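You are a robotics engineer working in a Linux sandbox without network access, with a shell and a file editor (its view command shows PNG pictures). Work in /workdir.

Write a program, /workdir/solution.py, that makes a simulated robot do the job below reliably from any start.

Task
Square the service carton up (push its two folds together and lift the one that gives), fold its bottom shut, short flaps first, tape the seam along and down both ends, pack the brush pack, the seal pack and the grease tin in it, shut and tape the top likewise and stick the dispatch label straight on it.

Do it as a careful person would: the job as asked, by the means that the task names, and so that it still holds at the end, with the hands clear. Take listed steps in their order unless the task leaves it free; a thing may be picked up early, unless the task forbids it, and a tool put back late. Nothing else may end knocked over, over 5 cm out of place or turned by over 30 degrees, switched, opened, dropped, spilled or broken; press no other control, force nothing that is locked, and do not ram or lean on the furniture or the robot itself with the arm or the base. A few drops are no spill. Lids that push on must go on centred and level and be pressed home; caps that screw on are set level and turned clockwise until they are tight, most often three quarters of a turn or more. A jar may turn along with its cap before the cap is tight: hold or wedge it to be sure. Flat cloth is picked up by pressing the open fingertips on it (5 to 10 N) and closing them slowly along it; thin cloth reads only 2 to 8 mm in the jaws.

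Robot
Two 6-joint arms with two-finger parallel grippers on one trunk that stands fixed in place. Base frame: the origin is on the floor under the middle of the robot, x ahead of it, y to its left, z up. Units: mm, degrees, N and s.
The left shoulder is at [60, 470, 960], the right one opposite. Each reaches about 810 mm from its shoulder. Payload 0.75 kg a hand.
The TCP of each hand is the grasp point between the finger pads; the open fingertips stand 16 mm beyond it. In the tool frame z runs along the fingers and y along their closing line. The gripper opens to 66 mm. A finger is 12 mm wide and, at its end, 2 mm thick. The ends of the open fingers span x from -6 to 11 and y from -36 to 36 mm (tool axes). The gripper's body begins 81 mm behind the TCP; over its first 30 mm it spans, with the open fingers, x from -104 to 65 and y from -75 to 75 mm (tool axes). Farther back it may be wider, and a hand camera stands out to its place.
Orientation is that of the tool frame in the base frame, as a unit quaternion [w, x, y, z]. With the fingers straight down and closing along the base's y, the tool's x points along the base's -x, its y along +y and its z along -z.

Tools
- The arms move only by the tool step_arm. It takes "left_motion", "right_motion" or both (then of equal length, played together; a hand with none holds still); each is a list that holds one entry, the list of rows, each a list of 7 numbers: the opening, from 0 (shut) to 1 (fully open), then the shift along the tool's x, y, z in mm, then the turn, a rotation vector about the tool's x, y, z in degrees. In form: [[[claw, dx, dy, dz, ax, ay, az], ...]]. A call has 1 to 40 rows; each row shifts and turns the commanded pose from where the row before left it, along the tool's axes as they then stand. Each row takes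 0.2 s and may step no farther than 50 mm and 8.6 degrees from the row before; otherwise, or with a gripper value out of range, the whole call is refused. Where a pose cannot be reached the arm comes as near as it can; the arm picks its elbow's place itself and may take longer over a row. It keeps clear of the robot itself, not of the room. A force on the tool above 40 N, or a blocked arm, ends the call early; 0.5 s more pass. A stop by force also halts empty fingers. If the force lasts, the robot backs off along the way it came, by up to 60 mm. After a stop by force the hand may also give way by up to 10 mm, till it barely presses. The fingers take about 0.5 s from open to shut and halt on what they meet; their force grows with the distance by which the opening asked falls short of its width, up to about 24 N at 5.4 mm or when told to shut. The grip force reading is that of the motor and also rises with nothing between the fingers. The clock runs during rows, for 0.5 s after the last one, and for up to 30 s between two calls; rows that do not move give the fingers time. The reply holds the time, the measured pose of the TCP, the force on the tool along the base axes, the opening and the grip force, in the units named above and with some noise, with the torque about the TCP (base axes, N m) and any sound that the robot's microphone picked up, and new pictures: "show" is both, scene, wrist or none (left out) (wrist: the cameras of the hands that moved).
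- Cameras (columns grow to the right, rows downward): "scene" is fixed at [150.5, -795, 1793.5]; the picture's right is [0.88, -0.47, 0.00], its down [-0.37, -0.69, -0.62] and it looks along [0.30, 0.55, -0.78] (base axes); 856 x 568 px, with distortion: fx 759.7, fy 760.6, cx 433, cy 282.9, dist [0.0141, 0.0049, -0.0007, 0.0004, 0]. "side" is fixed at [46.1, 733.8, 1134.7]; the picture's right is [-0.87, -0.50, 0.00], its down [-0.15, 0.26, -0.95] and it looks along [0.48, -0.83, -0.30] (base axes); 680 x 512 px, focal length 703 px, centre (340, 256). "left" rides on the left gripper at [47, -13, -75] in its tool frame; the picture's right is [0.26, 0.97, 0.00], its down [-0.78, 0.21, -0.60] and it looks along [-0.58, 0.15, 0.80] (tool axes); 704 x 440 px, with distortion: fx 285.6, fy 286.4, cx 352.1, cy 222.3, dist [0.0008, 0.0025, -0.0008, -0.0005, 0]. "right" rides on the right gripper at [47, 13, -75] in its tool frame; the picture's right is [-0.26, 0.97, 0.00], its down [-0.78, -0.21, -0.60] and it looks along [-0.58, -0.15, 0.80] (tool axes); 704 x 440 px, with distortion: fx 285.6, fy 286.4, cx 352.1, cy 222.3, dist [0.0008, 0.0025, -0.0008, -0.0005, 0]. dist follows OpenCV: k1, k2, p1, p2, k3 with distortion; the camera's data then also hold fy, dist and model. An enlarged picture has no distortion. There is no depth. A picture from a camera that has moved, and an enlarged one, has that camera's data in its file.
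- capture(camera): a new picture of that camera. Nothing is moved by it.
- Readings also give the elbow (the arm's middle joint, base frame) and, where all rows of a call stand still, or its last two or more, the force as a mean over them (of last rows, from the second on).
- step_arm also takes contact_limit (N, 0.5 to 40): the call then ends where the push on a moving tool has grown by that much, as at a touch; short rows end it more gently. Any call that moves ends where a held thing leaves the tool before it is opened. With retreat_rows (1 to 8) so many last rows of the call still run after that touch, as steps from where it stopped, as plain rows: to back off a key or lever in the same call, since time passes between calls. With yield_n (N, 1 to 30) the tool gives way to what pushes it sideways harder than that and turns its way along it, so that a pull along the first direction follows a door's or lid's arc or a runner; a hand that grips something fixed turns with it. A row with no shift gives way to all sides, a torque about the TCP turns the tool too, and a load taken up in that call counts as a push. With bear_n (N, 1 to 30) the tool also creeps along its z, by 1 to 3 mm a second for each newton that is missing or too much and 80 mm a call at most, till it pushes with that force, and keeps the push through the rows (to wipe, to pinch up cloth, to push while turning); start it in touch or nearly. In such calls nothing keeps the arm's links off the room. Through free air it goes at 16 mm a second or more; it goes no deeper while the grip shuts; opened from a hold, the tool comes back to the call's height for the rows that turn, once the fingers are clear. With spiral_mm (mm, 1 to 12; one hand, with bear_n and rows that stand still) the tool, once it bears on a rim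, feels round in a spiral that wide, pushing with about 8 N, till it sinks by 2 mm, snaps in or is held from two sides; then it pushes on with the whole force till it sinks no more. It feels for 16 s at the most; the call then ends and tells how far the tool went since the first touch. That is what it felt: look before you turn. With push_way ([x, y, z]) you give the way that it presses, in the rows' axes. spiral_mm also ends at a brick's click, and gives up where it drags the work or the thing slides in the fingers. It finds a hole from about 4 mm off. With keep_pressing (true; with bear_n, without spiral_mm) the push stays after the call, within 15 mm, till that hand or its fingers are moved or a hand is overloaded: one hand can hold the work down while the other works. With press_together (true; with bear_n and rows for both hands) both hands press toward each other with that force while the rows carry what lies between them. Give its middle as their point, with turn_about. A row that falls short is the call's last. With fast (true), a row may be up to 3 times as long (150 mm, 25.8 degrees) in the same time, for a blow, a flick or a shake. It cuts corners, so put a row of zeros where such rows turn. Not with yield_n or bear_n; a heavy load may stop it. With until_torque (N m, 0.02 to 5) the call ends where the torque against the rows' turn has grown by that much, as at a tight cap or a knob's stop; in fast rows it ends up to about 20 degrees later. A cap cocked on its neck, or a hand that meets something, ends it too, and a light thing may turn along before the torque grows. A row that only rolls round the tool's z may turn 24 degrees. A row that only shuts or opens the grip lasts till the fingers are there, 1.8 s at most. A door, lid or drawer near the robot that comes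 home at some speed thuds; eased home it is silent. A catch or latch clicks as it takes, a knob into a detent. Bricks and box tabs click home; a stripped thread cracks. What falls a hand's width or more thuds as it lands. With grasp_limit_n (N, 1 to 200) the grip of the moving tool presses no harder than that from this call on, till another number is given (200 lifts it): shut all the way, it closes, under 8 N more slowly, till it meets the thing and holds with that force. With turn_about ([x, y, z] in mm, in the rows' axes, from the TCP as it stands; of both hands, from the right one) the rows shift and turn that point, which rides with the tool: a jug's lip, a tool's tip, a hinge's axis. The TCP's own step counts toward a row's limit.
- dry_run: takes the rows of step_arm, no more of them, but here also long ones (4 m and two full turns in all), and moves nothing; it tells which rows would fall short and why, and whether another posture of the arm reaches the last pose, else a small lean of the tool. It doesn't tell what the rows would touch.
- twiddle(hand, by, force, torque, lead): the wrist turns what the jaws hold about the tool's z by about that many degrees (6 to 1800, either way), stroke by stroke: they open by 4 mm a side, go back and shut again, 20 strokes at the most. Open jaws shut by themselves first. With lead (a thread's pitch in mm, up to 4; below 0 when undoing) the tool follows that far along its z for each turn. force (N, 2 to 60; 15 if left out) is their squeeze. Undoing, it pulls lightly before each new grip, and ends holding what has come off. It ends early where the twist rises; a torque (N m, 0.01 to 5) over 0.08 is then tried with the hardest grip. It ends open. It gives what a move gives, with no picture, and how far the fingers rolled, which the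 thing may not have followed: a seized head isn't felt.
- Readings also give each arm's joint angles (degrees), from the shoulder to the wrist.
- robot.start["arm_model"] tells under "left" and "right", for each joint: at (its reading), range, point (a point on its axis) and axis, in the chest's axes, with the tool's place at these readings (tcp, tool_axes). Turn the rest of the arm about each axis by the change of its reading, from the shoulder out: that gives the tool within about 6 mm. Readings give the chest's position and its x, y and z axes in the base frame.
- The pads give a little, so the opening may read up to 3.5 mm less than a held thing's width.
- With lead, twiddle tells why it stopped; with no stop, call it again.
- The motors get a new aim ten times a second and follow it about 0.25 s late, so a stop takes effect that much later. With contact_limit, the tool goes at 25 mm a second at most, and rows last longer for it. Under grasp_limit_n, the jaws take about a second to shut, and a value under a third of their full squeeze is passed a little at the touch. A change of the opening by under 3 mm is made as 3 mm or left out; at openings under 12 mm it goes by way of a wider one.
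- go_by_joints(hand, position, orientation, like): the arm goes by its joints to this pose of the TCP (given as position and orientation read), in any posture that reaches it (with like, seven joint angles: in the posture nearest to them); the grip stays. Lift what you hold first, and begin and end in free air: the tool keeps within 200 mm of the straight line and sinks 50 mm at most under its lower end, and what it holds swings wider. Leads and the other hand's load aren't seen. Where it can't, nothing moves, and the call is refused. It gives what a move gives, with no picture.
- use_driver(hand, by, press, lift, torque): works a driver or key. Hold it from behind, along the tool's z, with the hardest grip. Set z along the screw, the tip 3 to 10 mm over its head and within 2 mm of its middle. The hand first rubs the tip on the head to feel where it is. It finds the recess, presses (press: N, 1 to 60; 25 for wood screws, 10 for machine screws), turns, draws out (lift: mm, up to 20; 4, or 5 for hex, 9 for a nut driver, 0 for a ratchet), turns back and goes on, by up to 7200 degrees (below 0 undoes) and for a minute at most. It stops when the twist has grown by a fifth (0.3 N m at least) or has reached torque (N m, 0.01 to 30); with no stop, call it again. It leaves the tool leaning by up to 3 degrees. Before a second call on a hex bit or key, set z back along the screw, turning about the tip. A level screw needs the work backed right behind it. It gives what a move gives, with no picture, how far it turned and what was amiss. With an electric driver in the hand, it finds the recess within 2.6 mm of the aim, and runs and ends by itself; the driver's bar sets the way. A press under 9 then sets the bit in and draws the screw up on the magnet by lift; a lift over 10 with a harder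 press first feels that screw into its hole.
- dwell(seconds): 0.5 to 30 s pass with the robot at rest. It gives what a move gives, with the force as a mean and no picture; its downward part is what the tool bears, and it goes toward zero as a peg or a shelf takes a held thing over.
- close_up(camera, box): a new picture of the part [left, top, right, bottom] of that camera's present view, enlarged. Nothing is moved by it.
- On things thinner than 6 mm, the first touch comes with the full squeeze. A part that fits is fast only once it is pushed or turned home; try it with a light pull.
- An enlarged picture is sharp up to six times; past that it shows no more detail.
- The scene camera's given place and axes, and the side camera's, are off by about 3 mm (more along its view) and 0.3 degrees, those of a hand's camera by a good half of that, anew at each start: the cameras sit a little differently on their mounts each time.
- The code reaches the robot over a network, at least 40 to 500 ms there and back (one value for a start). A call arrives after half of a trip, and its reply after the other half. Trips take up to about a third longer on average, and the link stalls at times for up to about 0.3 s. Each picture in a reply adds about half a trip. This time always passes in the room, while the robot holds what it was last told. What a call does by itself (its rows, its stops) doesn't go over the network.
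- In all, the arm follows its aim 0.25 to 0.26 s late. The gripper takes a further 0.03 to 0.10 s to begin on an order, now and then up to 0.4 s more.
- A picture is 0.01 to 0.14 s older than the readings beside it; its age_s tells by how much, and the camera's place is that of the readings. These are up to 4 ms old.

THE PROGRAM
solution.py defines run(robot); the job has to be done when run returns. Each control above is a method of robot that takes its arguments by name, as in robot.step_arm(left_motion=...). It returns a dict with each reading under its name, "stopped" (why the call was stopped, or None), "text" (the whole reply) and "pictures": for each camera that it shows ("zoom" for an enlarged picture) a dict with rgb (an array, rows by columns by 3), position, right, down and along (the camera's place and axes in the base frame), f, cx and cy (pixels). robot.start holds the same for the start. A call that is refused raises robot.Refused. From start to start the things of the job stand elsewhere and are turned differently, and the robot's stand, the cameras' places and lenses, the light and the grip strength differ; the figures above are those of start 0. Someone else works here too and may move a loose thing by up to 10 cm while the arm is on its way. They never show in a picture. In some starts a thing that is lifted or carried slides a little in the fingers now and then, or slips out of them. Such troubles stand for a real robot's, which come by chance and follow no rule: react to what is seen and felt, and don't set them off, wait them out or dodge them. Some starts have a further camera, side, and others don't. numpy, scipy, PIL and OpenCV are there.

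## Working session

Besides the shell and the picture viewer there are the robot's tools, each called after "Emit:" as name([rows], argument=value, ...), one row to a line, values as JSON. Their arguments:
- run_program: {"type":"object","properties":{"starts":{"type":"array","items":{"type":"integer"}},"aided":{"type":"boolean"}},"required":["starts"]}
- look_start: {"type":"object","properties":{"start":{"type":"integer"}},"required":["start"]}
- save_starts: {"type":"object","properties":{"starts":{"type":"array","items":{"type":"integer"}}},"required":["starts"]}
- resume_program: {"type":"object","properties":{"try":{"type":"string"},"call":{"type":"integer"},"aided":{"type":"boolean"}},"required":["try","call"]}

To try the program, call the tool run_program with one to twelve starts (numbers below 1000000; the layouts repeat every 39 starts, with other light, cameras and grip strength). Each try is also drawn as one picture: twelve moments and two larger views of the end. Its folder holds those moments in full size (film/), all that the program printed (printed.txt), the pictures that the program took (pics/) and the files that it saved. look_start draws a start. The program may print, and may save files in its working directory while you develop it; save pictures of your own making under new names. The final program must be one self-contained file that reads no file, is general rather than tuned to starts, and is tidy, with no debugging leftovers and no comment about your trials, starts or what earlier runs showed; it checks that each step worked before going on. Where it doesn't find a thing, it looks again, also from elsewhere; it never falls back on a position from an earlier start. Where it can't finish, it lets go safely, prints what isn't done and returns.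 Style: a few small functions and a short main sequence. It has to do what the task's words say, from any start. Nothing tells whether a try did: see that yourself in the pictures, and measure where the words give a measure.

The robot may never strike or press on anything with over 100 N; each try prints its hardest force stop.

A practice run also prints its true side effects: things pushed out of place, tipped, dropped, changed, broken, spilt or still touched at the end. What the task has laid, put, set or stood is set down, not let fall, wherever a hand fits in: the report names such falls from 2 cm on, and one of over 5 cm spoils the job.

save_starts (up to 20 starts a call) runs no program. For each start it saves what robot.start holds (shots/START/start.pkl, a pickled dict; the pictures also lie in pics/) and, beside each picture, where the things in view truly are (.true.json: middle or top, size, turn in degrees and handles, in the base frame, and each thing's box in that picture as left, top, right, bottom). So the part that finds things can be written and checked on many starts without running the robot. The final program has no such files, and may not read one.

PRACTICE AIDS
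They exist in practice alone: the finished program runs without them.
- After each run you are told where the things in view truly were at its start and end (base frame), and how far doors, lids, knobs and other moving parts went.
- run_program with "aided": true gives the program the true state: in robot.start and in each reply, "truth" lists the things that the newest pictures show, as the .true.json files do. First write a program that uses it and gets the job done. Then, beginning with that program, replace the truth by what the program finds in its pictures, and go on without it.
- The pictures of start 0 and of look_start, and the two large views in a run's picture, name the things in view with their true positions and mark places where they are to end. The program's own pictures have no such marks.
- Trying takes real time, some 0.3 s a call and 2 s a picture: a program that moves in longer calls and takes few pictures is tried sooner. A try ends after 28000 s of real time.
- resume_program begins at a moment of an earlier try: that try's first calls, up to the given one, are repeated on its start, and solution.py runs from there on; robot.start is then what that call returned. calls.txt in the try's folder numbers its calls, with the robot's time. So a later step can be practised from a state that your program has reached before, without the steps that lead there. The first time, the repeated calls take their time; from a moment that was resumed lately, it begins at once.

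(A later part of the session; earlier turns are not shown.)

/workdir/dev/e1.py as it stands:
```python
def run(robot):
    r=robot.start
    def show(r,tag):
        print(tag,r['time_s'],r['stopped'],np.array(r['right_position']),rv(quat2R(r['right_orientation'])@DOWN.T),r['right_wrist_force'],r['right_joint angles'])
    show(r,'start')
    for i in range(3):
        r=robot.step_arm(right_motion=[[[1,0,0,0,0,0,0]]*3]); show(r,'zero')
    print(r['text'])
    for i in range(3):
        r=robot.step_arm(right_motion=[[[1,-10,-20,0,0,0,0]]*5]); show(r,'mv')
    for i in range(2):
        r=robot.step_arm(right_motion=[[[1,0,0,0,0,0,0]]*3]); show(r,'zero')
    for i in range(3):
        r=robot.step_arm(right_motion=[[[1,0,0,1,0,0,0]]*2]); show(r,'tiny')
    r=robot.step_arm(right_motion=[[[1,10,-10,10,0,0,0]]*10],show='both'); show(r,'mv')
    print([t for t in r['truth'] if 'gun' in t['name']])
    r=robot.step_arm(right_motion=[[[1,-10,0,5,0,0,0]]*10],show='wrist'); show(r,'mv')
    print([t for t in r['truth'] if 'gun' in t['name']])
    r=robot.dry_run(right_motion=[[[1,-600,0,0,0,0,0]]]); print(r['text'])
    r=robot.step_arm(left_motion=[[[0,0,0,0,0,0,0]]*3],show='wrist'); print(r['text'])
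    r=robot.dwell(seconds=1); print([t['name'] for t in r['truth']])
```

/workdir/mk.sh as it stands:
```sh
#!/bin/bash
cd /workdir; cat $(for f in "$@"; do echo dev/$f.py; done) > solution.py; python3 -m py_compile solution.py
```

Emit:
run_program(starts=[0], aided=true)

```text
start 0: the program ran to its end; ended at 24 s after 16 calls; force stops 0; side effects: none; picture: runs/004_start0/film.png
truly, at the start (base frame, mm): service carton middle [490.0, -75.0, 742.0], turned -90.0 degrees; brush pack middle [547.0, 288.0, 755.0], turned 131.0 degrees; service carton inside top [445.0, -75.0, 818.0], turned -90.0 degrees; seal pack middle [437.0, 189.0, 753.0], turned -103.0 degrees; grease tin middle [390.0, 94.0, 757.0], turned -34.0 degrees; dispatch label middle [540.0, 150.0, 815.0], turned -90.0 degrees; label feeder middle [566.0, 150.0, 777.0], turned -90.0 degrees; service carton left bottom flap middle [405.0, -40.0, 748.0], turned to 0.0 degrees (shut 90.0, open 0.0); service carton front bottom flap middle [401.0, -75.0, 742.0], turned to 0.0 degrees (shut 90.0, open 0.0); service carton left wall middle [490.0, -40.0, 748.0], turned to 2.0 degrees (shut 90.0, open 0.0); service carton back bottom flap middle [401.0, -225.0, 751.0], turned to 0.0 degrees (shut 90.0, open 0.0); service carton right bottom flap middle [405.0, -260.0, 744.0], turned to -0.0 degrees (shut 90.0, open 0.0); service carton left top flap middle [575.0, -40.0, 748.0], turned to 0.0 degrees (shut 90.0, open 0.0); service carton back wall middle [490.0, -225.0, 751.0], turned to 178.0 degrees (shut 90.0, open 0.0); service carton front top flap middle [579.0, -75.0, 742.0], turned to 0.0 degrees (shut 90.0, open 0.0); service carton right wall middle [490.0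, -260.0, 744.0], turned to 2.0 degrees (shut 90.0, open 0.0)
truly, at the end (base frame, mm): service carton middle [490.0, -75.0, 742.0], turned -90.0 degrees; brush pack middle [547.0, 288.0, 755.0], turned 131.0 degrees; service carton inside top [445.0, -75.0, 818.0], turned -90.0 degrees; seal pack middle [437.0, 189.0, 753.0], turned -103.0 degrees; grease tin middle [390.0, 94.0, 757.0], turned -34.0 degrees; dispatch label middle [540.0, 150.0, 815.0], turned -90.0 degrees; red tape gun middle [484.0, -456.0, 769.0], turned 10.0 degrees; label feeder middle [566.0, 150.0, 777.0], turned -90.0 degrees; service carton right bottom flap middle [405.0, -260.0, 744.0], turned to -0.0 degrees (shut 90.0, open 0.0); service carton right wall middle [490.0, -260.0, 744.0], turned to 2.0 degrees (shut 90.0, open 0.0); service carton back bottom flap middle [401.0, -225.0, 751.0], turned to 0.0 degrees (shut 90.0, open 0.0); service carton back wall middle [490.0, -225.0, 751.0], turned to 178.0 degrees (shut 90.0, open 0.0); service carton left bottom flap middle [405.0, -40.0, 748.0], turned to 0.0 degrees (shut 90.0, open 0.0); service carton back top flap middle [579.0, -225.0, 751.0], turned to 0.0 degrees (shut 90.0, open 0.0); service carton left wall middle [490.0, -40.0, 748.0], turned to 2.0 degrees (shut 90.0, open 0.0); service carton front bottom flap middle [401.0, -75.0, 742.0], turned to 0.0 degrees (shut 90.0, open 0.0)
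truly, parts that move: service carton left bottom flap turns from 90 (shut) to 0 (open) degrees: 0 at the start, 0 to 0 on the way, 0 at the end; service carton front bottom flap turns from 90 (shut) to 0 (open) degrees: 0 at the start, 0 to 0 on the way, 0 at the end; service carton left wall turns from 90 (shut) to 0 (open) degrees: 2 at the start, 2 to 2 on the way, 2 at the end; service carton back bottom flap turns from 90 (shut) to 0 (open) degrees: 0 at the start, 0 to 0 on the way, 0 at the end; service carton right bottom flap turns from 90 (shut) to 0 (open) degrees: -0 at the start, -0 to -0 on the way, -0 at the end; service carton left top flap turns from 90 (shut) to 0 (open) degrees: 0 at the start, 0 to 0 on the way, 0 at the end; service carton back wall turns from 90 (shut) to 0 (open) degrees: 178 at the start, 178 to 178 on the way, 178 at the end; service carton front top flap turns from 90 (shut) to 0 (open) degrees: 0 at the start, 0 to 0 on the way, 0 at the end
, 9.9]
zero 10.0 None [ 419.1 -407.3 1074.7] [0.1 0.6 0. ] [-7.0, -0.2, -4.6] [9.8, 1.4, 0.0, 85.5, 0.2, 93.7, 9.8]
zero 11.3 None [ 419.3 -407.3 1074.9] [0.1 0.5 0. ] [-7.8, -1.5, -4.2] [9.8, 1.4, 0.0, 85.5, 0.2, 93.7, 9.8]
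tiny 12.3 None [ 419.4 -407.6 1075. ] [0.1 0.5 0. ] [-0.3, -0.4, 1.6] [9.7, 1.4, 0.0, 85.4, 0.2, 93.7, 9.7]
tiny 13.4 None [ 420.4 -407.7 1074.2] [0.1 0.3 0. ] [2.9, 1.0, 3.2] [9.7, 1.4, 0.0, 85.6, 0.2, 93.3, 9.7]
tiny 14.4 None [ 419.9 -407.7 1070.2] [0.1 0.5 0. ] [3.6, 0.9, 3.9] [9.7, 1.4, 0.0, 86.4, 0.2, 92.7, 9.7]
mv 17.1 None [ 320.  -506.6  967.6] [0.5 1.1 0. ] [8.4, -1.1, 1.0] [-8.2, -14.2, 0.0, 123.3, 0.3, 72.3, -8.4]
[{'name': 'red tape gun', 'centre': [484.0, -456.0, 769.0], 'size': [307.0, 125.0, 58.0], 'yaw': 10.0, 'tilt': 0, 'foot_top_z': [740.0, 798.0], 'handles': [[395.0, -489.0, 769.0]]}]
mv 19.9 None [ 413.5 -507.   918.5] [0.3 1.  0. ] [-6.7, 0.5, -0.6] [-6.1, 6.0, 0.0, 110.5, 0.2, 64.5, -6.2]
[{'name': 'red tape gun', 'centre': [484.0, -456.0, 769.0], 'size': [307.0, 125.0, 58.0], 'yaw': 10.0, 'tilt': 0, 'foot_top_z': [740.0, 798.0], 'handles': [[395.0, -489.0, 769.0]]}]
right hand would fall short: row 1 (row 1: the arm is stretched; short by 376.0 mm and 0.0 degrees; no clear posture reaches the last pose from here)
time_s: 21.9
left_position: [365.9, 201.4, 993.4]
left_orientation: [-0.005, 0.0, 1.0, 0.004]
left_wrist_force: [-1.5, 0.7, -1.1]
left_mean force: [-1.03, 1.28, -0.61]
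left_moment: [-0.13, -0.07, -0.02]
left_width: 0.0
left_grasp_force: 19.0
left_joint angles: [41.2, 10.7, 0.0, 89.1, 0.1, 81.0, 41.2]
left_elbow: [146.1, 394.8, 1244.1]
right_position: [414.9, -507.2, 919.0]
right_orientation: [-0.007, 0.0, 1.0, 0.003]
right_wrist_force: [-5.7, 0.5, -0.6]
right_mean force: [-6.96, 0.3, -0.39]
right_moment: [0.0, 0.11, 0.01]
right_width: 66.0
right_grasp_force: 0.0
right_joint angles: [-6.1, 6.1, 0.0, 110.3, 0.3, 64.5, -6.2]
right_elbow: [150.0, -479.8, 1252.0]
left joints allow a turn about the tool's z of: [210.0, -130.0]
chest position: [-0.1, -0.1, 960.0]
chest axes: [[1.0, 0.0, 0.0], [0.0, 1.0, 0.0], [0.0, 0.0, 1.0]]
['service carton', 'brush pack', 'service carton inside', 'seal pack', 'grease tin', 'dispatch label', 'red tape gun', 'label feeder', 'service carton right bottom flap', 'service carton right wall', 'service carton back bottom flap', 'service carton back wall', 'service carton right top flap', 'service carton left bottom flap', 'service carton back top flap', 'service carton left wall']
```

```bash
cd /workdir; d=$(ls -d runs/* | tail -1); cut -c1-420 $d/printed.txt; ls $d/pics | grep png
```

```text
start 0.0 None [ 269.5 -107.6 1072.8] [-0.6  0.3  0. ] [0.1, -0.6, 0.1] [60.0, 12.4, 0.0, 71.4, 0.0, 96.9, 60.0]
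zero 1.2 None [ 269.4 -107.7 1073. ] [-0.7  0.3  0. ] [-3.3, -4.9, -2.7] [60.0, 12.5, 0.0, 71.3, 0.0, 97.0, 60.0]
zero 2.5 None [ 269.5 -107.6 1073.2] [-0.6  0.3  0. ] [-1.9, -4.3, -3.2] [60.0, 12.5, 0.0, 71.3, 0.0, 97.0, 60.0]
zero 3.8 None [ 269.5 -107.6 1073.3] [-0.6  0.3  0. ] [-1.8, -3.6, -2.6] [60.0, 12.5, 0.0, 71.2, 0.0, 97.0, 60.0]
time_s: 3.8
left_position: [365.8, 201.5, 993.1]
left_orientation: [-0.005, 0.0, 1.0, 0.003]
left_wrist_force: [-1.4, 0.4, -0.2]
left_mean force: [-0.77, 0.55, -0.92]
left_moment: [0.01, -0.15, 0.03]
left_width: 66.0
left_grasp_force: 0.0
left_joint angles: [41.2, 10.6, 0.0, 89.2, 0.2, 80.9, 41.1]
left_elbow: [146.1, 394.8, 1244.1]
right_position: [269.5, -107.6, 1073.3]
right_orientation: [-0.003, 0.0, 1.0, -0.005]
right_wrist_force: [-1.8, -3.6, -2.6]
right_mean force: [-2.29, -3.99, -3.15]
right_moment: [0.14, -0.09, -0.01]
right_width: 66.0
right_grasp_force: 0.1
right_joint angles: [60.0, 12.5, 0.0, 71.2, 0.0, 97.0, 60.0]
right_elbow: [122.1, -364.2, 1239.9]
right joints allow a turn about the tool's z of: [110.0, -230.0]
chest position: [-0.1, -0.1, 960.0]
chest axes: [[1.0, 0.0, 0.0], [0.0, 1.0, 0.0], [0.0, 0.0, 1.0]]
mv 5.4 None [ 319.4 -205.6 1069.2] [-1.1  1.1  0. ] [6.9, 6.8, 4.6] [45.6, 3.2, 0.0, 84.3, 0.0, 94.2, 45.5]
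mv 7.1 None [ 370.4 -304.3 1069.6] [-0.7  1.5  0. ] [8.2, 3.6, 4.6] [28.1, -0.3, 0.0, 88.6, 0.1, 93.4, 28.0]
mv 8.8 None [ 418.6 -407.  1074.6] [0.1 0.6 0. ] [-8.6, -1.7, -5.4] [9.9, 1.3, 0.0, 85.7, 0.2, 93.6, 9.9]
zero 10.0 None [ 419.1 -407.3 1074.7] [0.1 0.6 0. ] [-7.0, -0.2, -4.6] [9.8, 1.4, 0.0, 85.5, 0.2, 93.7, 9.8]
zero 11.3 None [ 419.3 -407.3 1074.9] [0.1 0.5 0. ] [-7.8, -1.5, -4.2] [9.8, 1.4, 0.0, 85.5, 0.2, 93.7, 9.8]
tiny 12.3 None [ 419.4 -407.6 1075. ] [0.1 0.5 0. ] [-0.3, -0.4, 1.6] [9.7, 1.4, 0.0, 85.4, 0.2, 93.7, 9.7]
tiny 13.4 None [ 420.4 -407.7 1074.2] [0.1 0.3 0. ] [2.9, 1.0, 3.2] [9.7, 1.4, 0.0, 85.6, 0.2, 93.3, 9.7]
tiny 14.4 None [ 419.9 -407.7 1070.2] [0.1 0.5 0. ] [3.6, 0.9, 3.9] [9.7, 1.4, 0.0, 86.4, 0.2, 92.7, 9.7]
mv 17.1 None [ 320.  -506.6  967.6] [0.5 1.1 0. ] [8.4, -1.1, 1.0] [-8.2, -14.2, 0.0, 123.3, 0.3, 72.3, -8.4]
[{'name': 'red tape gun', 'centre': [484.0, -456.0, 769.0], 'size': [307.0, 125.0, 58.0], 'yaw': 10.0, 'tilt': 0, 'foot_top_z': [740.0, 798.0], 'handles': [[395.0, -489.0, 769.0]]}]
mv 19.9 None [ 413.5 -507.   918.5] [0.3 1.  0. ] [-6.7, 0.5, -0.6] [-6.1, 6.0, 0.0, 110.5, 0.2, 64.5, -6.2]
[{'name': 'red tape gun', 'centre': [484.0, -456.0, 769.0], 'size': [307.0, 125.0, 58.0], 'yaw': 10.0, 'tilt': 0, 'foot_top_z': [740.0, 798.0], 'handles': [[395.0, -489.0, 769.0]]}]
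right hand would fall short: row 1 (row 1: the arm is stretched; short by 376.0 mm and 0.0 degrees; no clear posture reaches the last pose from here)
time_s: 21.9
left_position: [365.9, 201.4, 993.4]
left_orientation: [-0.005, 0.0, 1.0, 0.004]
left_wrist_force: [-1.5, 0.7, -1.1]
left_mean force: [-1.03, 1.28, -0.61]
left_moment: [-0.13, -0.07, -0.02]
left_width: 0.0
left_grasp_force: 19.0
left_joint angles: [41.2, 10.7, 0.0, 89.1, 0.1, 81.0, 41.2]
left_elbow: [146.1, 394.8, 1244.1]
right_position: [414.9, -507.2, 919.0]
right_orientation: [-0.007, 0.0, 1.0, 0.003]
right_wrist_force: [-5.7, 0.5, -0.6]
right_mean force: [-6.96, 0.3, -0.39]
right_moment: [0.0, 0.11, 0.01]
right_width: 66.0
right_grasp_force: 0.0
right_joint angles: [-6.1, 6.1, 0.0, 110.3, 0.3, 64.5, -6.2]
right_elbow: [150.0, -479.8, 1252.0]
left joints allow a turn about the tool's z of: [210.0, -130.0]
chest position: [-0.1, -0.1, 960.0]
chest axes: [[1.0, 0.0, 0.0], [0.0, 1.0, 0.0], [0.0, 0.0, 1.0]]
['service carton', 'brush pack', 'service carton inside', 'seal pack', 'grease tin', 'dispatch label', 'red tape gun', 'label feeder', 'service carton right bottom flap', 'service carton right wall', 'service carton back bottom flap', 'service carton back wall', 'service carton right top flap', 'service carton left bottom flap', 'service carton back top flap', 'service carton left wall']
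000_left.png
000_right.png
000_scene.png
000_side.png
014_right.png
014_scene.png
015_right.png
017_left.png
```

```bash
cd /workdir/runs/004_start0/pics; python3 -c "
import cv2,numpy as np
a=[cv2.imread(n+'.png') for n in ['014_right','015_right','017_left']]
s=cv2.resize(cv2.imread('014_scene.png'),(704,440))
cv2.imwrite('/tmp/m.png',np.vstack([np.hstack(a[:2]),np.hstack([a[2],s])]))"
```

```text
(no output)
```

View /tmp/m.png

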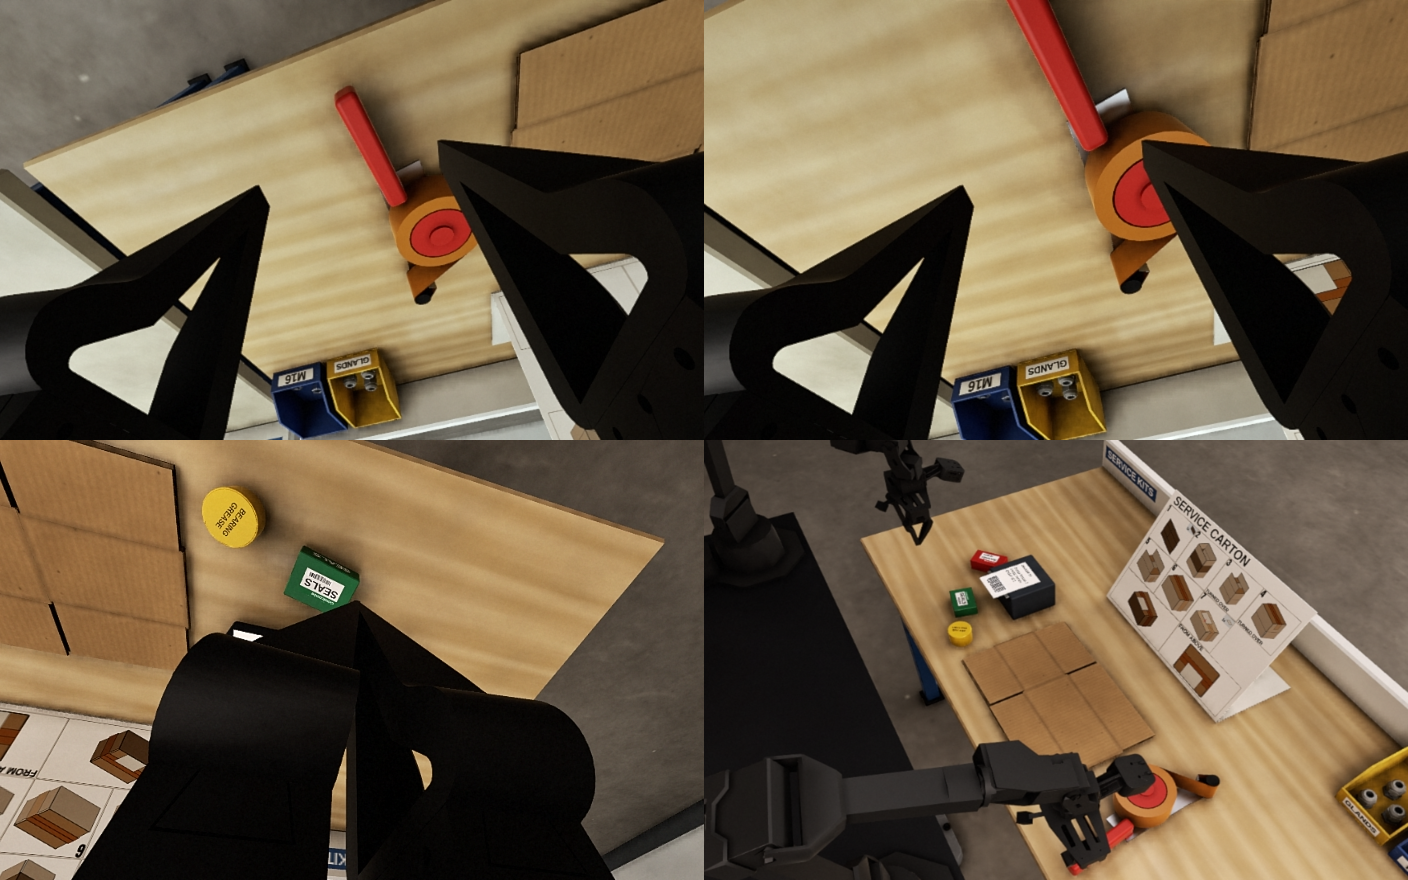

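```bash
cd /workdir; cat > dev/vis.py <<'E'
import numpy as np, cv2, json, pickle, glob
np.set_printoptions(precision=1, suppress=True, linewidth=200)
def load(path):
    path=path.replace('.png','')
    c=json.load(open(path+'.json')); c['rgb']=cv2.imread(path+'.png')[:,:,::-1].copy(); return c
def project(c,P):
    P=np.asarray(P,float); d=P-np.array(c['position'])
    z=d@np.array(c['along']); x=d@np.array(c['right'])/z; y=d@np.array(c['down'])/z
    k=c.get('dist')
    if k is not None:
        r2=x*x+y*y; s=1+k[0]*r2+k[1]*r2*r2+k[4]*r2**3
        x,y=x*s+2*k[2]*x*y+k[3]*(r2+2*x*x), y*s+k[2]*(r2+2*y*y)+2*k[3]*x*y
    return np.stack([c['f']*x+c['cx'],c.get('fy',c['f'])*y+c['cy']],-1)
def ray(c,uv):
    uv=np.asarray(uv,float).reshape(-1,1,2)
    K=np.array([[c['f'],0,c['cx']],[0,c.get('fy',c['f']),c['cy']],[0,0,1]])
    n=cv2.undistortPoints(uv,K,np.array(c.get('dist',[0]*5),float)).reshape(-1,2)
    d=n[:,:1]*np.array(c['right'])+n[:,1:]*np.array(c['down'])+np.array(c['along'])
    return d/np.linalg.norm(d,axis=1)[:,None]
def onplane(c,uv,z):
    d=ray(c,uv); p=np.array(c['position']); return p+d*((z-p[2])/d[:,2:])
def rect(c,o,yaw,z,xr,yr,s=2,grid=20):
    a=np.radians(yaw); ex=np.array([np.cos(a),np.sin(a),0]); ey=np.array([-ex[1],ex[0],0])
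    X,Y=np.meshgrid(np.arange(xr[0],xr[1],1/s),np.arange(yr[1],yr[0],-1/s))
    P=np.array([o[0],o[1],z])+X[...,None]*ex+Y[...,None]*ey
    uv=project(c,P).astype(np.float32)
    im=cv2.remap(c['rgb'],uv[...,0],uv[...,1],cv2.INTER_CUBIC)[:,:,::-1].copy()
    if grid:
        for x in range(int(np.ceil(xr[0]/grid))*grid,int(xr[1]),grid):
            for y in range(int(np.ceil(yr[0]/grid))*grid,int(yr[1]),grid):
                cv2.circle(im,(int((x-xr[0])*s),int((yr[1]-y)*s)),1,(255,255,0) if x and y else (255,0,0),-1)
            cv2.putText(im,str(x),(int((x-xr[0])*s)-10,12),0,0.35,(255,255,255))
        for y in range(int(np.ceil(yr[0]/grid))*grid,int(yr[1]),grid): cv2.putText(im,str(y),(0,int((yr[1]-y)*s)+4),0,0.35,(255,255,255))
    return im
def montage(ims,cols,w=None,out='/tmp/m.png'):
    ims=[cv2.imread(i) if isinstance(i,str) else i for i in ims]
    w=w or ims[0].shape[1]; h=max(int(i.shape[0]*w/i.shape[1]) for i in ims)
    o=np.zeros((h*((len(ims)+cols-1)//cols),w*cols,3),np.uint8)
    for k,i in enumerate(ims):
        hh=int(i.shape[0]*w/i.shape[1]); o[k//cols*h:k//cols*h+hh,k%cols*w:k%cols*w+w]=cv2.resize(i,(w,hh),interpolation=cv2.INTER_AREA)
    cv2.imwrite(out,o)
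E
cd dev; python3 -c "
from vis import *
c=load('../runs/003_start0/pics/003_zoom'); c2=load('../runs/003_start0/pics/006_zoom')
a=rect(c,(484,-456),10,798,(-170,170),(-80,80),4)
b=rect(c,(484,-456),10,742,(-170,170),(-80,80),4)
montage([a,b],1)
"
```

```text
(no output)
```

View /tmp/m.png

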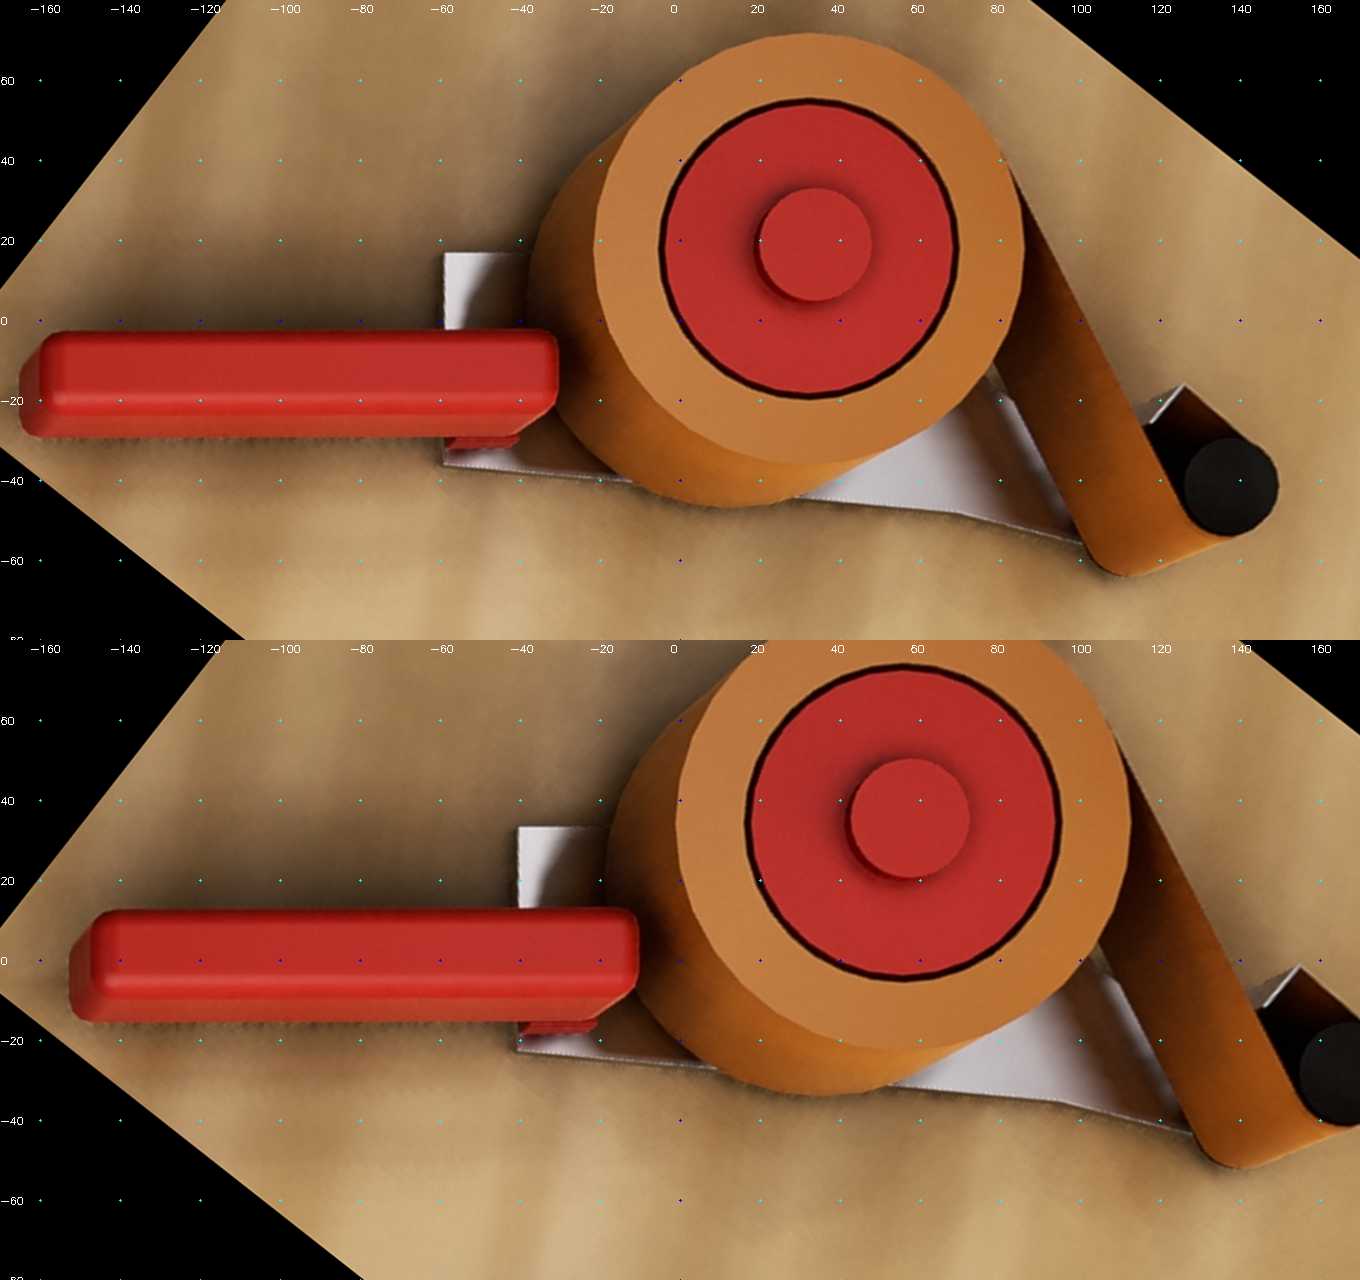

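```bash
cd /workdir
cd dev; cat > camerr.py <<'E'
from vis import *
from scipy.optimize import least_squares
from scipy.spatial.transform import Rotation as Rot
def corners(t):
    a=np.radians(t['yaw']); ex=np.array([np.cos(a),np.sin(a),0]); ey=np.array([-ex[1],ex[0],0]); s=np.array(t['size'])/2
    if 'tin' in t['name']: return np.array([t['centre']+25*np.array([np.cos(b),np.sin(b),0])+[0,0,k*17] for b in np.arange(0,6.3,.2) for k in(-1,1)])
    return np.array([t['centre']+i*s[0]*ex+j*s[1]*ey+[0,0,k*s[2]] for i in(-1,1) for j in(-1,1) for k in(-1,1)])
for cam in ['scene','left']:
  out=[]
  for s in range(39):
    c=load(f'../shots/{s}/pics/000_{cam}'); T=json.load(open(f'../shots/{s}/pics/000_{cam}.true.json'))['things']
    es=[]
    for t in T:
        if 'box' in t and t['name'] in('brush pack','seal pack','grease tin','dispatch label'):
            uv=project(c,corners(t)); b=np.r_[uv.min(0),uv.max(0)]; d=np.array(t['box'])-b
            if abs(d[0]-d[2])<5 and abs(d[1]-d[3])<5:
                m=(np.array(t['box'][:2])+t['box'][2:])/2; m0=(b[:2]+b[2:])/2
                es.append(onplane(c,m,t['centre'][2])[0]-onplane(c,m0,t['centre'][2])[0])
    if es: out.append(np.mean(es,0)[:2])
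  out=np.array(out); print(cam,len(out),out.mean(0),out.std(0)); print(out.T)
E
python3 camerr.py
```

```text
scene 39 [-0.6  0.2] [4.6 7.3]
[[ -5.4   2.6   6.9  -1.8  -5.5   1.4   6.6   3.5   4.5  -3.4   1.8   0.8   2.2  -0.9   3.5  -2.2  -7.1   1.9  -0.    0.2  -2.3   1.4  -4.6  -0.5   3.3  -6.  -10.5  -1.1  -4.6   6.7  -2.7  -1.2
   -5.  -12.9   3.4  -6.2   5.2   0.9   3.4]
 [ 12.6  -4.3  -7.8   7.4   6.7  -8.9  13.4   0.2   0.2   4.   -4.6   7.6   6.9  -1.3  14.1   3.9  -7.7   0.1   2.1  -6.8  -2.2  -3.  -12.5  -9.8   2.9  -2.9   8.9  -3.9   7.1   9.   -9.2   0.5
   -7.9 -14.3  -4.9   4.6  10.9  -0.4  -0.6]]
left 37 [-0.2  1. ] [11.6 11.6]
[[ 10.4  -4.7   6.4   1.   -8.2  -2.    1.5 -21.   -6.   -0.9  -3.9  21.  -25.   -2.    0.   -4.5 -16.    3.3   1.3  -7.6   9.7   8.8   3.7  17.    4.3  26.9  10.5  -5.9 -30.2  -9.5  -7.5   0.3
   12.5  -2.    8.4   9.9  -6.8]
 [  0.9   4.8  13.2   6.2 -20.7 -13.9   8.6 -17.7  -2.8   1.2 -14.6  -1.6  11.6  -7.7  21.6  11.3   4.    7.6   1.3   0.3  22.3   6.3 -18.1  -4.3   3.2  -5.9  12.2  -6.9 -14.4   3.6   7.2   3.
   23.8 -22.3  -0.3   1.1  14.5]]
```

```bash
cd /workdir
cat > dev/lib0.py <<'E'
import numpy as np, cv2, pickle
from scipy.spatial.transform import Rotation as Rot
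np.set_printoptions(precision=1, suppress=True, linewidth=200)
def quat2R(q): return Rot.from_quat([q[1],q[2],q[3],q[0]]).as_matrix()
def R2quat(R):
    q=Rot.from_matrix(R).as_quat(); return [float(q[3]),*map(float,q[:3])]
def rv(R): return np.degrees(Rot.from_matrix(R).as_rotvec())
def rot(v): return Rot.from_rotvec(np.radians(np.asarray(v,float))).as_matrix()
def unit(v): v=np.asarray(v,float); return v/np.linalg.norm(v)
def V(*a): return np.array(a,float)
X,Y,Z=np.eye(3)
DOWN=np.diag([-1.,1,-1])
def tool(z,x=None,y=None):
    z=unit(z)
    if x is not None:
        x=unit(x-z*(z@x)); y=np.cross(z,x)
    else:
        y=unit(y-z*(z@y)); x=np.cross(y,z)
    return np.stack([x,y,z],1)
SH={'left':V(60,470,960),'right':V(60,-470,960)}
def ik(side,p,R,flip=False):
    """joint angles (6) and margin; flip = wrist pitch negative"""
    w=p-200*R[:,2]-SH[side]; a=np.degrees(np.arctan2(w[1],w[0])); r=np.hypot(w[0],w[1]); d=np.linalg.norm(w)
    c=(d*d-305.9**2-300**2)/(2*305.9*300); e=np.degrees(np.arccos(np.clip(c,-1,1)))
    up=np.degrees(np.arctan2(r,w[2])-np.arctan2(300*np.sin(np.radians(e)),305.9+300*np.cos(np.radians(e))))
    q2=up-11.31; q4=e+11.31
    F=rot([0,0,a])@rot([0,q2+q4-90,0]); M=F.T@R@np.array([[0,0,1],[0,1,0],[-1,0,0]]).T@np.eye(3)
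    M=F.T@np.stack([R[:,2],R[:,1],-R[:,0]],1)
    q5,q6,q7=Rot.from_matrix(M).as_euler('XYX',degrees=True)
    if flip: q5,q6,q7=(q5+360)%360-180,-q6,(q7+360)%360-180
    s=1 if side=='right' else -1
    return V(s*a,q2,q4,s*q5,q6,s*q7),d
class Bot:
    def __init__(s,robot):
        s.r=robot; s.last=robot.start; s.f=open('log.txt','a'); s.n=0
        s.cmd={h:s.pose(h) for h in SH}; s.claw={h:float(np.clip(s.last[h+'_width']/66,0,1)) for h in SH}
        s.truth={}; s.note(robot.start)
    def note(s,r):
        s.truth={t['name'].replace('service carton ','').replace('service ',''):t for t in r.get('truth',[])}
    def log(s,*a): print(*a,file=s.f,flush=True)
    def pose(s,h): return V(*s.last[h+'_position']),quat2R(s.last[h+'_orientation'])
    def call(s,name,**kw):
        r=getattr(s.r,name)(**kw); s.n+=1; s.note(r)
        if 'left_position' in r: s.last=r
        return r
    def show(s,tag='',hands=SH):
        o=f"#{s.n} {tag} t{s.last['time_s']:.0f}"
        for h in hands:
            p,R=s.pose(h); o+=f" {h[0].upper()} p{p} e{p-s.cmd[h][0]} r{np.linalg.norm(rv(R@s.cmd[h][1].T)):.1f} F{V(*s.last[h+'_wrist_force'])} w{s.last[h+'_width']}"
        if s.last['stopped']: o+=' STOP '+str(s.last['stopped'])
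        s.log(o)
    def carton(s):
        T=s.truth; o='   '
        if 'carton' in T: o+=f"c{T['carton']['centre']} y{T['carton']['yaw']} t{T['carton']['tilt']} "
        o+=' '.join(''.join(w[0] for w in k.split()).upper()+f"={T[k]['now']:.0f}" for k in sorted(T,key=lambda k:k.split()[::-1]) if 'now' in T[k])
        s.log(o)
    def thing(s,n):
        t=s.truth.get(n); s.log('   ',n,t and (t['centre'],t['yaw'],t['tilt'],t['foot_top_z'],t.get('handles')))
    def go(s,left=None,right=None,v=150,w=40,tag='',**kw):
        """left/right: lists of (p,R[,claw]) waypoints, equal length. v mm/s, w deg/s"""
        paths={h:(P if isinstance(P,list) else [P]) for h,P in(('left',left),('right',right)) if P is not None}
        rows={h:[] for h in paths}; cur={h:s.cmd[h] for h in paths}; poses={h:[] for h in paths}
        for k in range(len(next(iter(paths.values())))):
            n=1
            for h,P in paths.items():
                p,R=P[k][:2]; n=max(n,np.linalg.norm(p-cur[h][0])/min(v*.2,49),np.linalg.norm(rv(cur[h][1].T@R))/min(w*.2,8.5))
            n=int(np.ceil(n-1e-6))
            for h,P in paths.items():
                p,R=P[k][:2]; p0,R0=cur[h]; t=rv(R0.T@R)
                if len(P[k])>2: s.claw[h]=P[k][2]
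                for i in range(n):
                    rows[h].append([float(s.claw[h]),*map(float,(R0@rot(t*i/n)).T@(p-p0)/n),*map(float,t/n)])
                    poses[h].append((p0+(p-p0)*(i+1)/n,R0@rot(t*(i+1)/n)))
                cur[h]=(V(*p),R)
        N=len(next(iter(rows.values()))); show=kw.pop('show',None)
        for i in range(0,N,40):
            k2=dict(kw); 
            if show and i+40>=N: k2['show']=show
            r=s.call('step_arm',**{h+'_motion':[rows[h][i:i+40]] for h in paths},**k2)
            for h in paths: s.cmd[h]=s.pose(h) if r['stopped'] or 'bear_n' in kw or 'yield_n' in kw else poses[h][min(i+40,N)-1]
            if r['stopped']: break
        s.show(tag,paths)
        ex=[l for l in r['text'].split('\n') if not l.startswith(('left_','right_','time_s','chest','left joints','right joints'))]
        if ex: s.log('    >>',' | '.join(ex)[:400])
        return r
    def grip(s,h,c,n=4,**kw):
        return s.go(**{h:[(*s.cmd[h],c)]*n},tag='grip',**kw)
    def jump(s,h,p,R,like=None):
        kw={'like':[float(x) for x in like]} if like is not None else {}
        r=s.call('go_by_joints',hand=h,position=[float(x) for x in p],orientation=R2quat(R),**kw); s.cmd[h]=(V(*p),R); s.show('jump',[h]); return r
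    def pic(s,cam,name=None):
        r=s.call('capture',camera=cam); p=r['pictures'][cam]
        if name: cv2.imwrite(name+'.png',p['rgb'][:,:,::-1])
        return p
    def zoom(s,cam,P,size,name):
        c=s.r.start['pictures'].get(cam) or CAMS[cam]; d=P-c['position']; z=d@c['along']; u=c['cx']+c['f']*(d@c['right'])/z; v=c['cy']+c['f']*(d@c['down'])/z; h=size*c['f']/z/2
        H,W=(568,856) if cam=='scene' else (512,680)
        box=[max(0,u-h*W/H),max(0,v-h),min(W,u+h*W/H),min(H,v+h)]
        r=s.call('close_up',camera=cam,box=[int(b) for b in box]); p=r['pictures']['zoom']; cv2.imwrite(name+'.png',p['rgb'][:,:,::-1]); return p
    def snap(s,name,P,size=450):
        s.zoom('scene',P,size,name+'_a'); s.zoom('side',P,size,name+'_b'); s.carton()
E
cat > dev/t_ik.py <<'E'
from lib0 import *
import pickle
st=pickle.load(open('../shots/0/start.pkl','rb'))
for h in SH: print(ik(h,V(*st[h+'_position']),quat2R(st[h+'_orientation'])),st[h+'_joint angles'])
print(ik('right',V(320,-506.6,967.6),rot([.5,1.1,0])@DOWN), [-8.2, -14.2, 0.0, 123.3, 0.3, 72.3, -8.4])
E
cd dev; python3 t_ik.py
cat > e2.py <<'E'
def run(robot):
    b=Bot(robot)
    # look at the hands from the side
    b.go(left=(V(330,330,900),DOWN,1),right=(V(400,-380,1000),DOWN,1))
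    b.zoom('side',V(330,330,1000),300,'h1')
    b.go(left=(V(330,330,900),rot([0,0,60])@DOWN,1))
    b.zoom('side',V(330,330,1000),300,'h2')
    b.go(left=(V(330,330,900),rot([0,0,-30])@DOWN,1))
    b.zoom('side',V(330,330,1000),300,'h3')
    b.grip('left',0)
    b.zoom('side',V(330,330,1000),300,'h4')
    b.go(left=(V(330,330,900),rot([0,0,120])@DOWN,0))
    b.zoom('side',V(330,330,1000),300,'h5')
    b.go(left=(V(330,330,900),rot([0,0,30])@DOWN,0))
    b.zoom('side',V(330,330,1000),300,'h6')
E
../mk.sh lib0 e2; cat > /workdir/l.sh <<'E'
#!/bin/bash
cd /workdir; d=$(ls -d runs/* | tail -${1:-1} | head -1); echo $d; cut -c1-${2:-260} $d/log.txt; tail -5 $d/printed.txt | cut -c1-300
E
chmod +x /workdir/l.sh
```

```text
(array([41.3, 10.5, 89.3, -0. , 80.8, 41.2]), np.float64(470.90766272925)) [41.2, 10.6, 0.0, 89.2, 0.1, 80.9, 41.1]
(array([60. , 12.3, 71.4,  0. , 96.9, 60. ]), np.float64(524.4207428820591)) [60.0, 12.4, 0.0, 71.4, 0.0, 96.9, 60.0]
(array([ -8.3, -14.5, 123.5,   0.4,  72.1,  -8.4]), np.float64(337.8770505936939)) [-8.2, -14.2, 0.0, 123.3, 0.3, 72.3, -8.4]
```

Emit:
run_program(starts=[0])

```text
start 0: the program ran to its end; ended at 19 s after 12 calls; force stops 0; side effects: none; picture: runs/005_start0/film.png
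truly, at the start (base frame, mm): service carton middle [490.0, -75.0, 742.0], turned -90.0 degrees; brush pack middle [547.0, 288.0, 755.0], turned 131.0 degrees; service carton inside top [445.0, -75.0, 818.0], turned -90.0 degrees; seal pack middle [437.0, 189.0, 753.0], turned -103.0 degrees; grease tin middle [390.0, 94.0, 757.0], turned -34.0 degrees; dispatch label middle [540.0, 150.0, 815.0], turned -90.0 degrees; label feeder middle [566.0, 150.0, 777.0], turned -90.0 degrees; service carton left bottom flap middle [405.0, -40.0, 748.0], turned to 0.0 degrees (shut 90.0, open 0.0); service carton front bottom flap middle [401.0, -75.0, 742.0], turned to 0.0 degrees (shut 90.0, open 0.0); service carton left wall middle [490.0, -40.0, 748.0], turned to 2.0 degrees (shut 90.0, open 0.0); service carton back bottom flap middle [401.0, -225.0, 751.0], turned to 0.0 degrees (shut 90.0, open 0.0); service carton right bottom flap middle [405.0, -260.0, 744.0], turned to -0.0 degrees (shut 90.0, open 0.0); service carton left top flap middle [575.0, -40.0, 748.0], turned to 0.0 degrees (shut 90.0, open 0.0); service carton back wall middle [490.0, -225.0, 751.0], turned to 178.0 degrees (shut 90.0, open 0.0); service carton front top flap middle [579.0, -75.0, 742.0], turned to 0.0 degrees (shut 90.0, open 0.0); service carton right wall middle [490.0, -260.0, 744.0], turned to 2.0 degrees (shut 90.0, open 0.0)
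truly, at the end (base frame, mm): service carton middle [490.0, -75.0, 742.0], turned -90.0 degrees; brush pack middle [547.0, 288.0, 755.0], turned 131.0 degrees; service carton inside top [445.0, -75.0, 818.0], turned -90.0 degrees; seal pack middle [437.0, 189.0, 753.0], turned -103.0 degrees; grease tin middle [390.0, 94.0, 757.0], turned -34.0 degrees; dispatch label middle [540.0, 150.0, 815.0], turned -90.0 degrees; red tape gun middle [484.0, -456.0, 769.0], turned 10.0 degrees; service carton right bottom flap middle [405.0, -260.0, 744.0], turned to -0.0 degrees (shut 90.0, open 0.0); service carton back bottom flap middle [401.0, -225.0, 751.0], turned to 0.0 degrees (shut 90.0, open 0.0); service carton right wall middle [490.0, -260.0, 744.0], turned to 2.0 degrees (shut 90.0, open 0.0); service carton back wall middle [490.0, -225.0, 751.0], turned to 178.0 degrees (shut 90.0, open 0.0); label feeder middle [566.0, 150.0, 777.0], turned -90.0 degrees; service carton right top flap middle [575.0, -260.0, 744.0], turned to -0.0 degrees (shut 90.0, open 0.0); service carton back top flap middle [579.0, -225.0, 751.0], turned to 0.0 degrees (shut 90.0, open 0.0); service carton front bottom flap middle [401.0, -75.0, 742.0], turned to 0.0 degrees (shut 90.0, open 0.0); service carton left bottom flap middle [405.0, -40.0, 748.0], turned to 0.0 degrees (shut 90.0, open 0.0)
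truly, parts that move: service carton left bottom flap turns from 90 (shut) to 0 (open) degrees: 0 at the start, 0 to 0 on the way, 0 at the end; service carton front bottom flap turns from 90 (shut) to 0 (open) degrees: 0 at the start, 0 to 0 on the way, 0 at the end; service carton left wall turns from 90 (shut) to 0 (open) degrees: 2 at the start, 2 to 2 on the way, 2 at the end; service carton back bottom flap turns from 90 (shut) to 0 (open) degrees: 0 at the start, 0 to 0 on the way, 0 at the end; service carton right bottom flap turns from 90 (shut) to 0 (open) degrees: -0 at the start, -0 to -0 on the way, -0 at the end; service carton left top flap turns from 90 (shut) to 0 (open) degrees: 0 at the start, 0 to 0 on the way, 0 at the end; service carton back wall turns from 90 (shut) to 0 (open) degrees: 178 at the start, 178 to 178 on the way, 178 at the end; service carton front top flap turns from 90 (shut) to 0 (open) degrees: 0 at the start, 0 to 0 on the way, 0 at the end
```

```bash
cd /workdir; ./l.sh; cd dev; cat >> vis.py <<'E'
def rect3(c,o,ex,ey,xr,yr,s=2,grid=20,gamma=1):
    X,Y=np.meshgrid(np.arange(xr[0],xr[1],1/s),np.arange(yr[1],yr[0],-1/s))
    P=np.array(o)+X[...,None]*ex+Y[...,None]*ey
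    uv=project(c,P).astype(np.float32)
    im=cv2.remap(c['rgb'],uv[...,0],uv[...,1],cv2.INTER_CUBIC)[:,:,::-1].copy()
    im=(255*(im/255.)**gamma).astype(np.uint8)
    if grid:
        for x in range(int(np.ceil(xr[0]/grid))*grid,int(xr[1]),grid):
            for y in range(int(np.ceil(yr[0]/grid))*grid,int(yr[1]),grid):
                cv2.circle(im,(int((x-xr[0])*s),int((yr[1]-y)*s)),1,(255,255,0) if x and y else (0,0,255),-1)
            cv2.putText(im,str(x),(int((x-xr[0])*s)-10,12),0,0.35,(0,0,255))
        for y in range(int(np.ceil(yr[0]/grid))*grid,int(yr[1]),grid): cv2.putText(im,str(y),(0,int((yr[1]-y)*s)+4),0,0.35,(0,0,255))
    return im
E
python3 -c "
from vis import *
from lib0 import *
import glob
fs=sorted(glob.glob('../runs/005_start0/pics/*zoom.png'))
ims=[]
for f,a,ax in [(fs[2],-30,1),(fs[1],60,0),(fs[3],-30,1),(fs[4],120,0),(fs[5],30,0),(fs[0],0,0)]:
    R=rot([0,0,a])@DOWN
    c=load(f); d=unit(V(330,330,900)-c['position']); ax=0 if abs(d@R[:,0])<abs(d@R[:,1]) else 1
    print(a,ax,d@R)
    ims.append(rect3(c,V(330,330,900),R[:,ax],Z,(-130,130),(-30,250),2,20,0.5))
montage(ims,3)
"
```

```text
runs/005_start0
#1  t3 L p[328.9 328.  896.6] e[-1.1 -2.  -3.4] r0.9 F[ 7.7 -3.8 -0.6] w66.0 R p[ 398.2 -379.1 1004.7] e[-1.8  0.9  4.7] r0.5 F[1.1 0.8 3.3] w66.0
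#3  t6 L p[329.6 329.1 896.9] e[-0.4 -0.9 -3.1] r0.9 F[ 3.1 -1.4 -3. ] w66.0
#5  t9 L p[328.7 329.2 897.1] e[-1.3 -0.8 -2.9] r0.9 F[ 3.6 -2.6 -1.9] w66.0
#7 grip t11 L p[328.7 329.3 897.5] e[-1.3 -0.7 -2.5] r0.8 F[-2.   0.5 -5. ] w0.0
#9  t16 L p[328.8 329.4 898. ] e[-1.2 -0.6 -2. ] r0.9 F[ 1.7 -1.  -2.2] w0.0
#11  t19 L p[329.5 329.4 898.2] e[-0.5 -0.6 -1.8] r0.7 F[ 2.7 -2.  -0.6] w0.0
-30 1 [-0.8 -0.4  0.4]
60 0 [ 0.4 -0.8  0.4]
-30 1 [-0.8 -0.4  0.4]
120 1 [ 0.9 -0.1  0.4]
30 0 [-0.1 -0.9  0.4]
0 0 [-0.5 -0.7  0.4]
```

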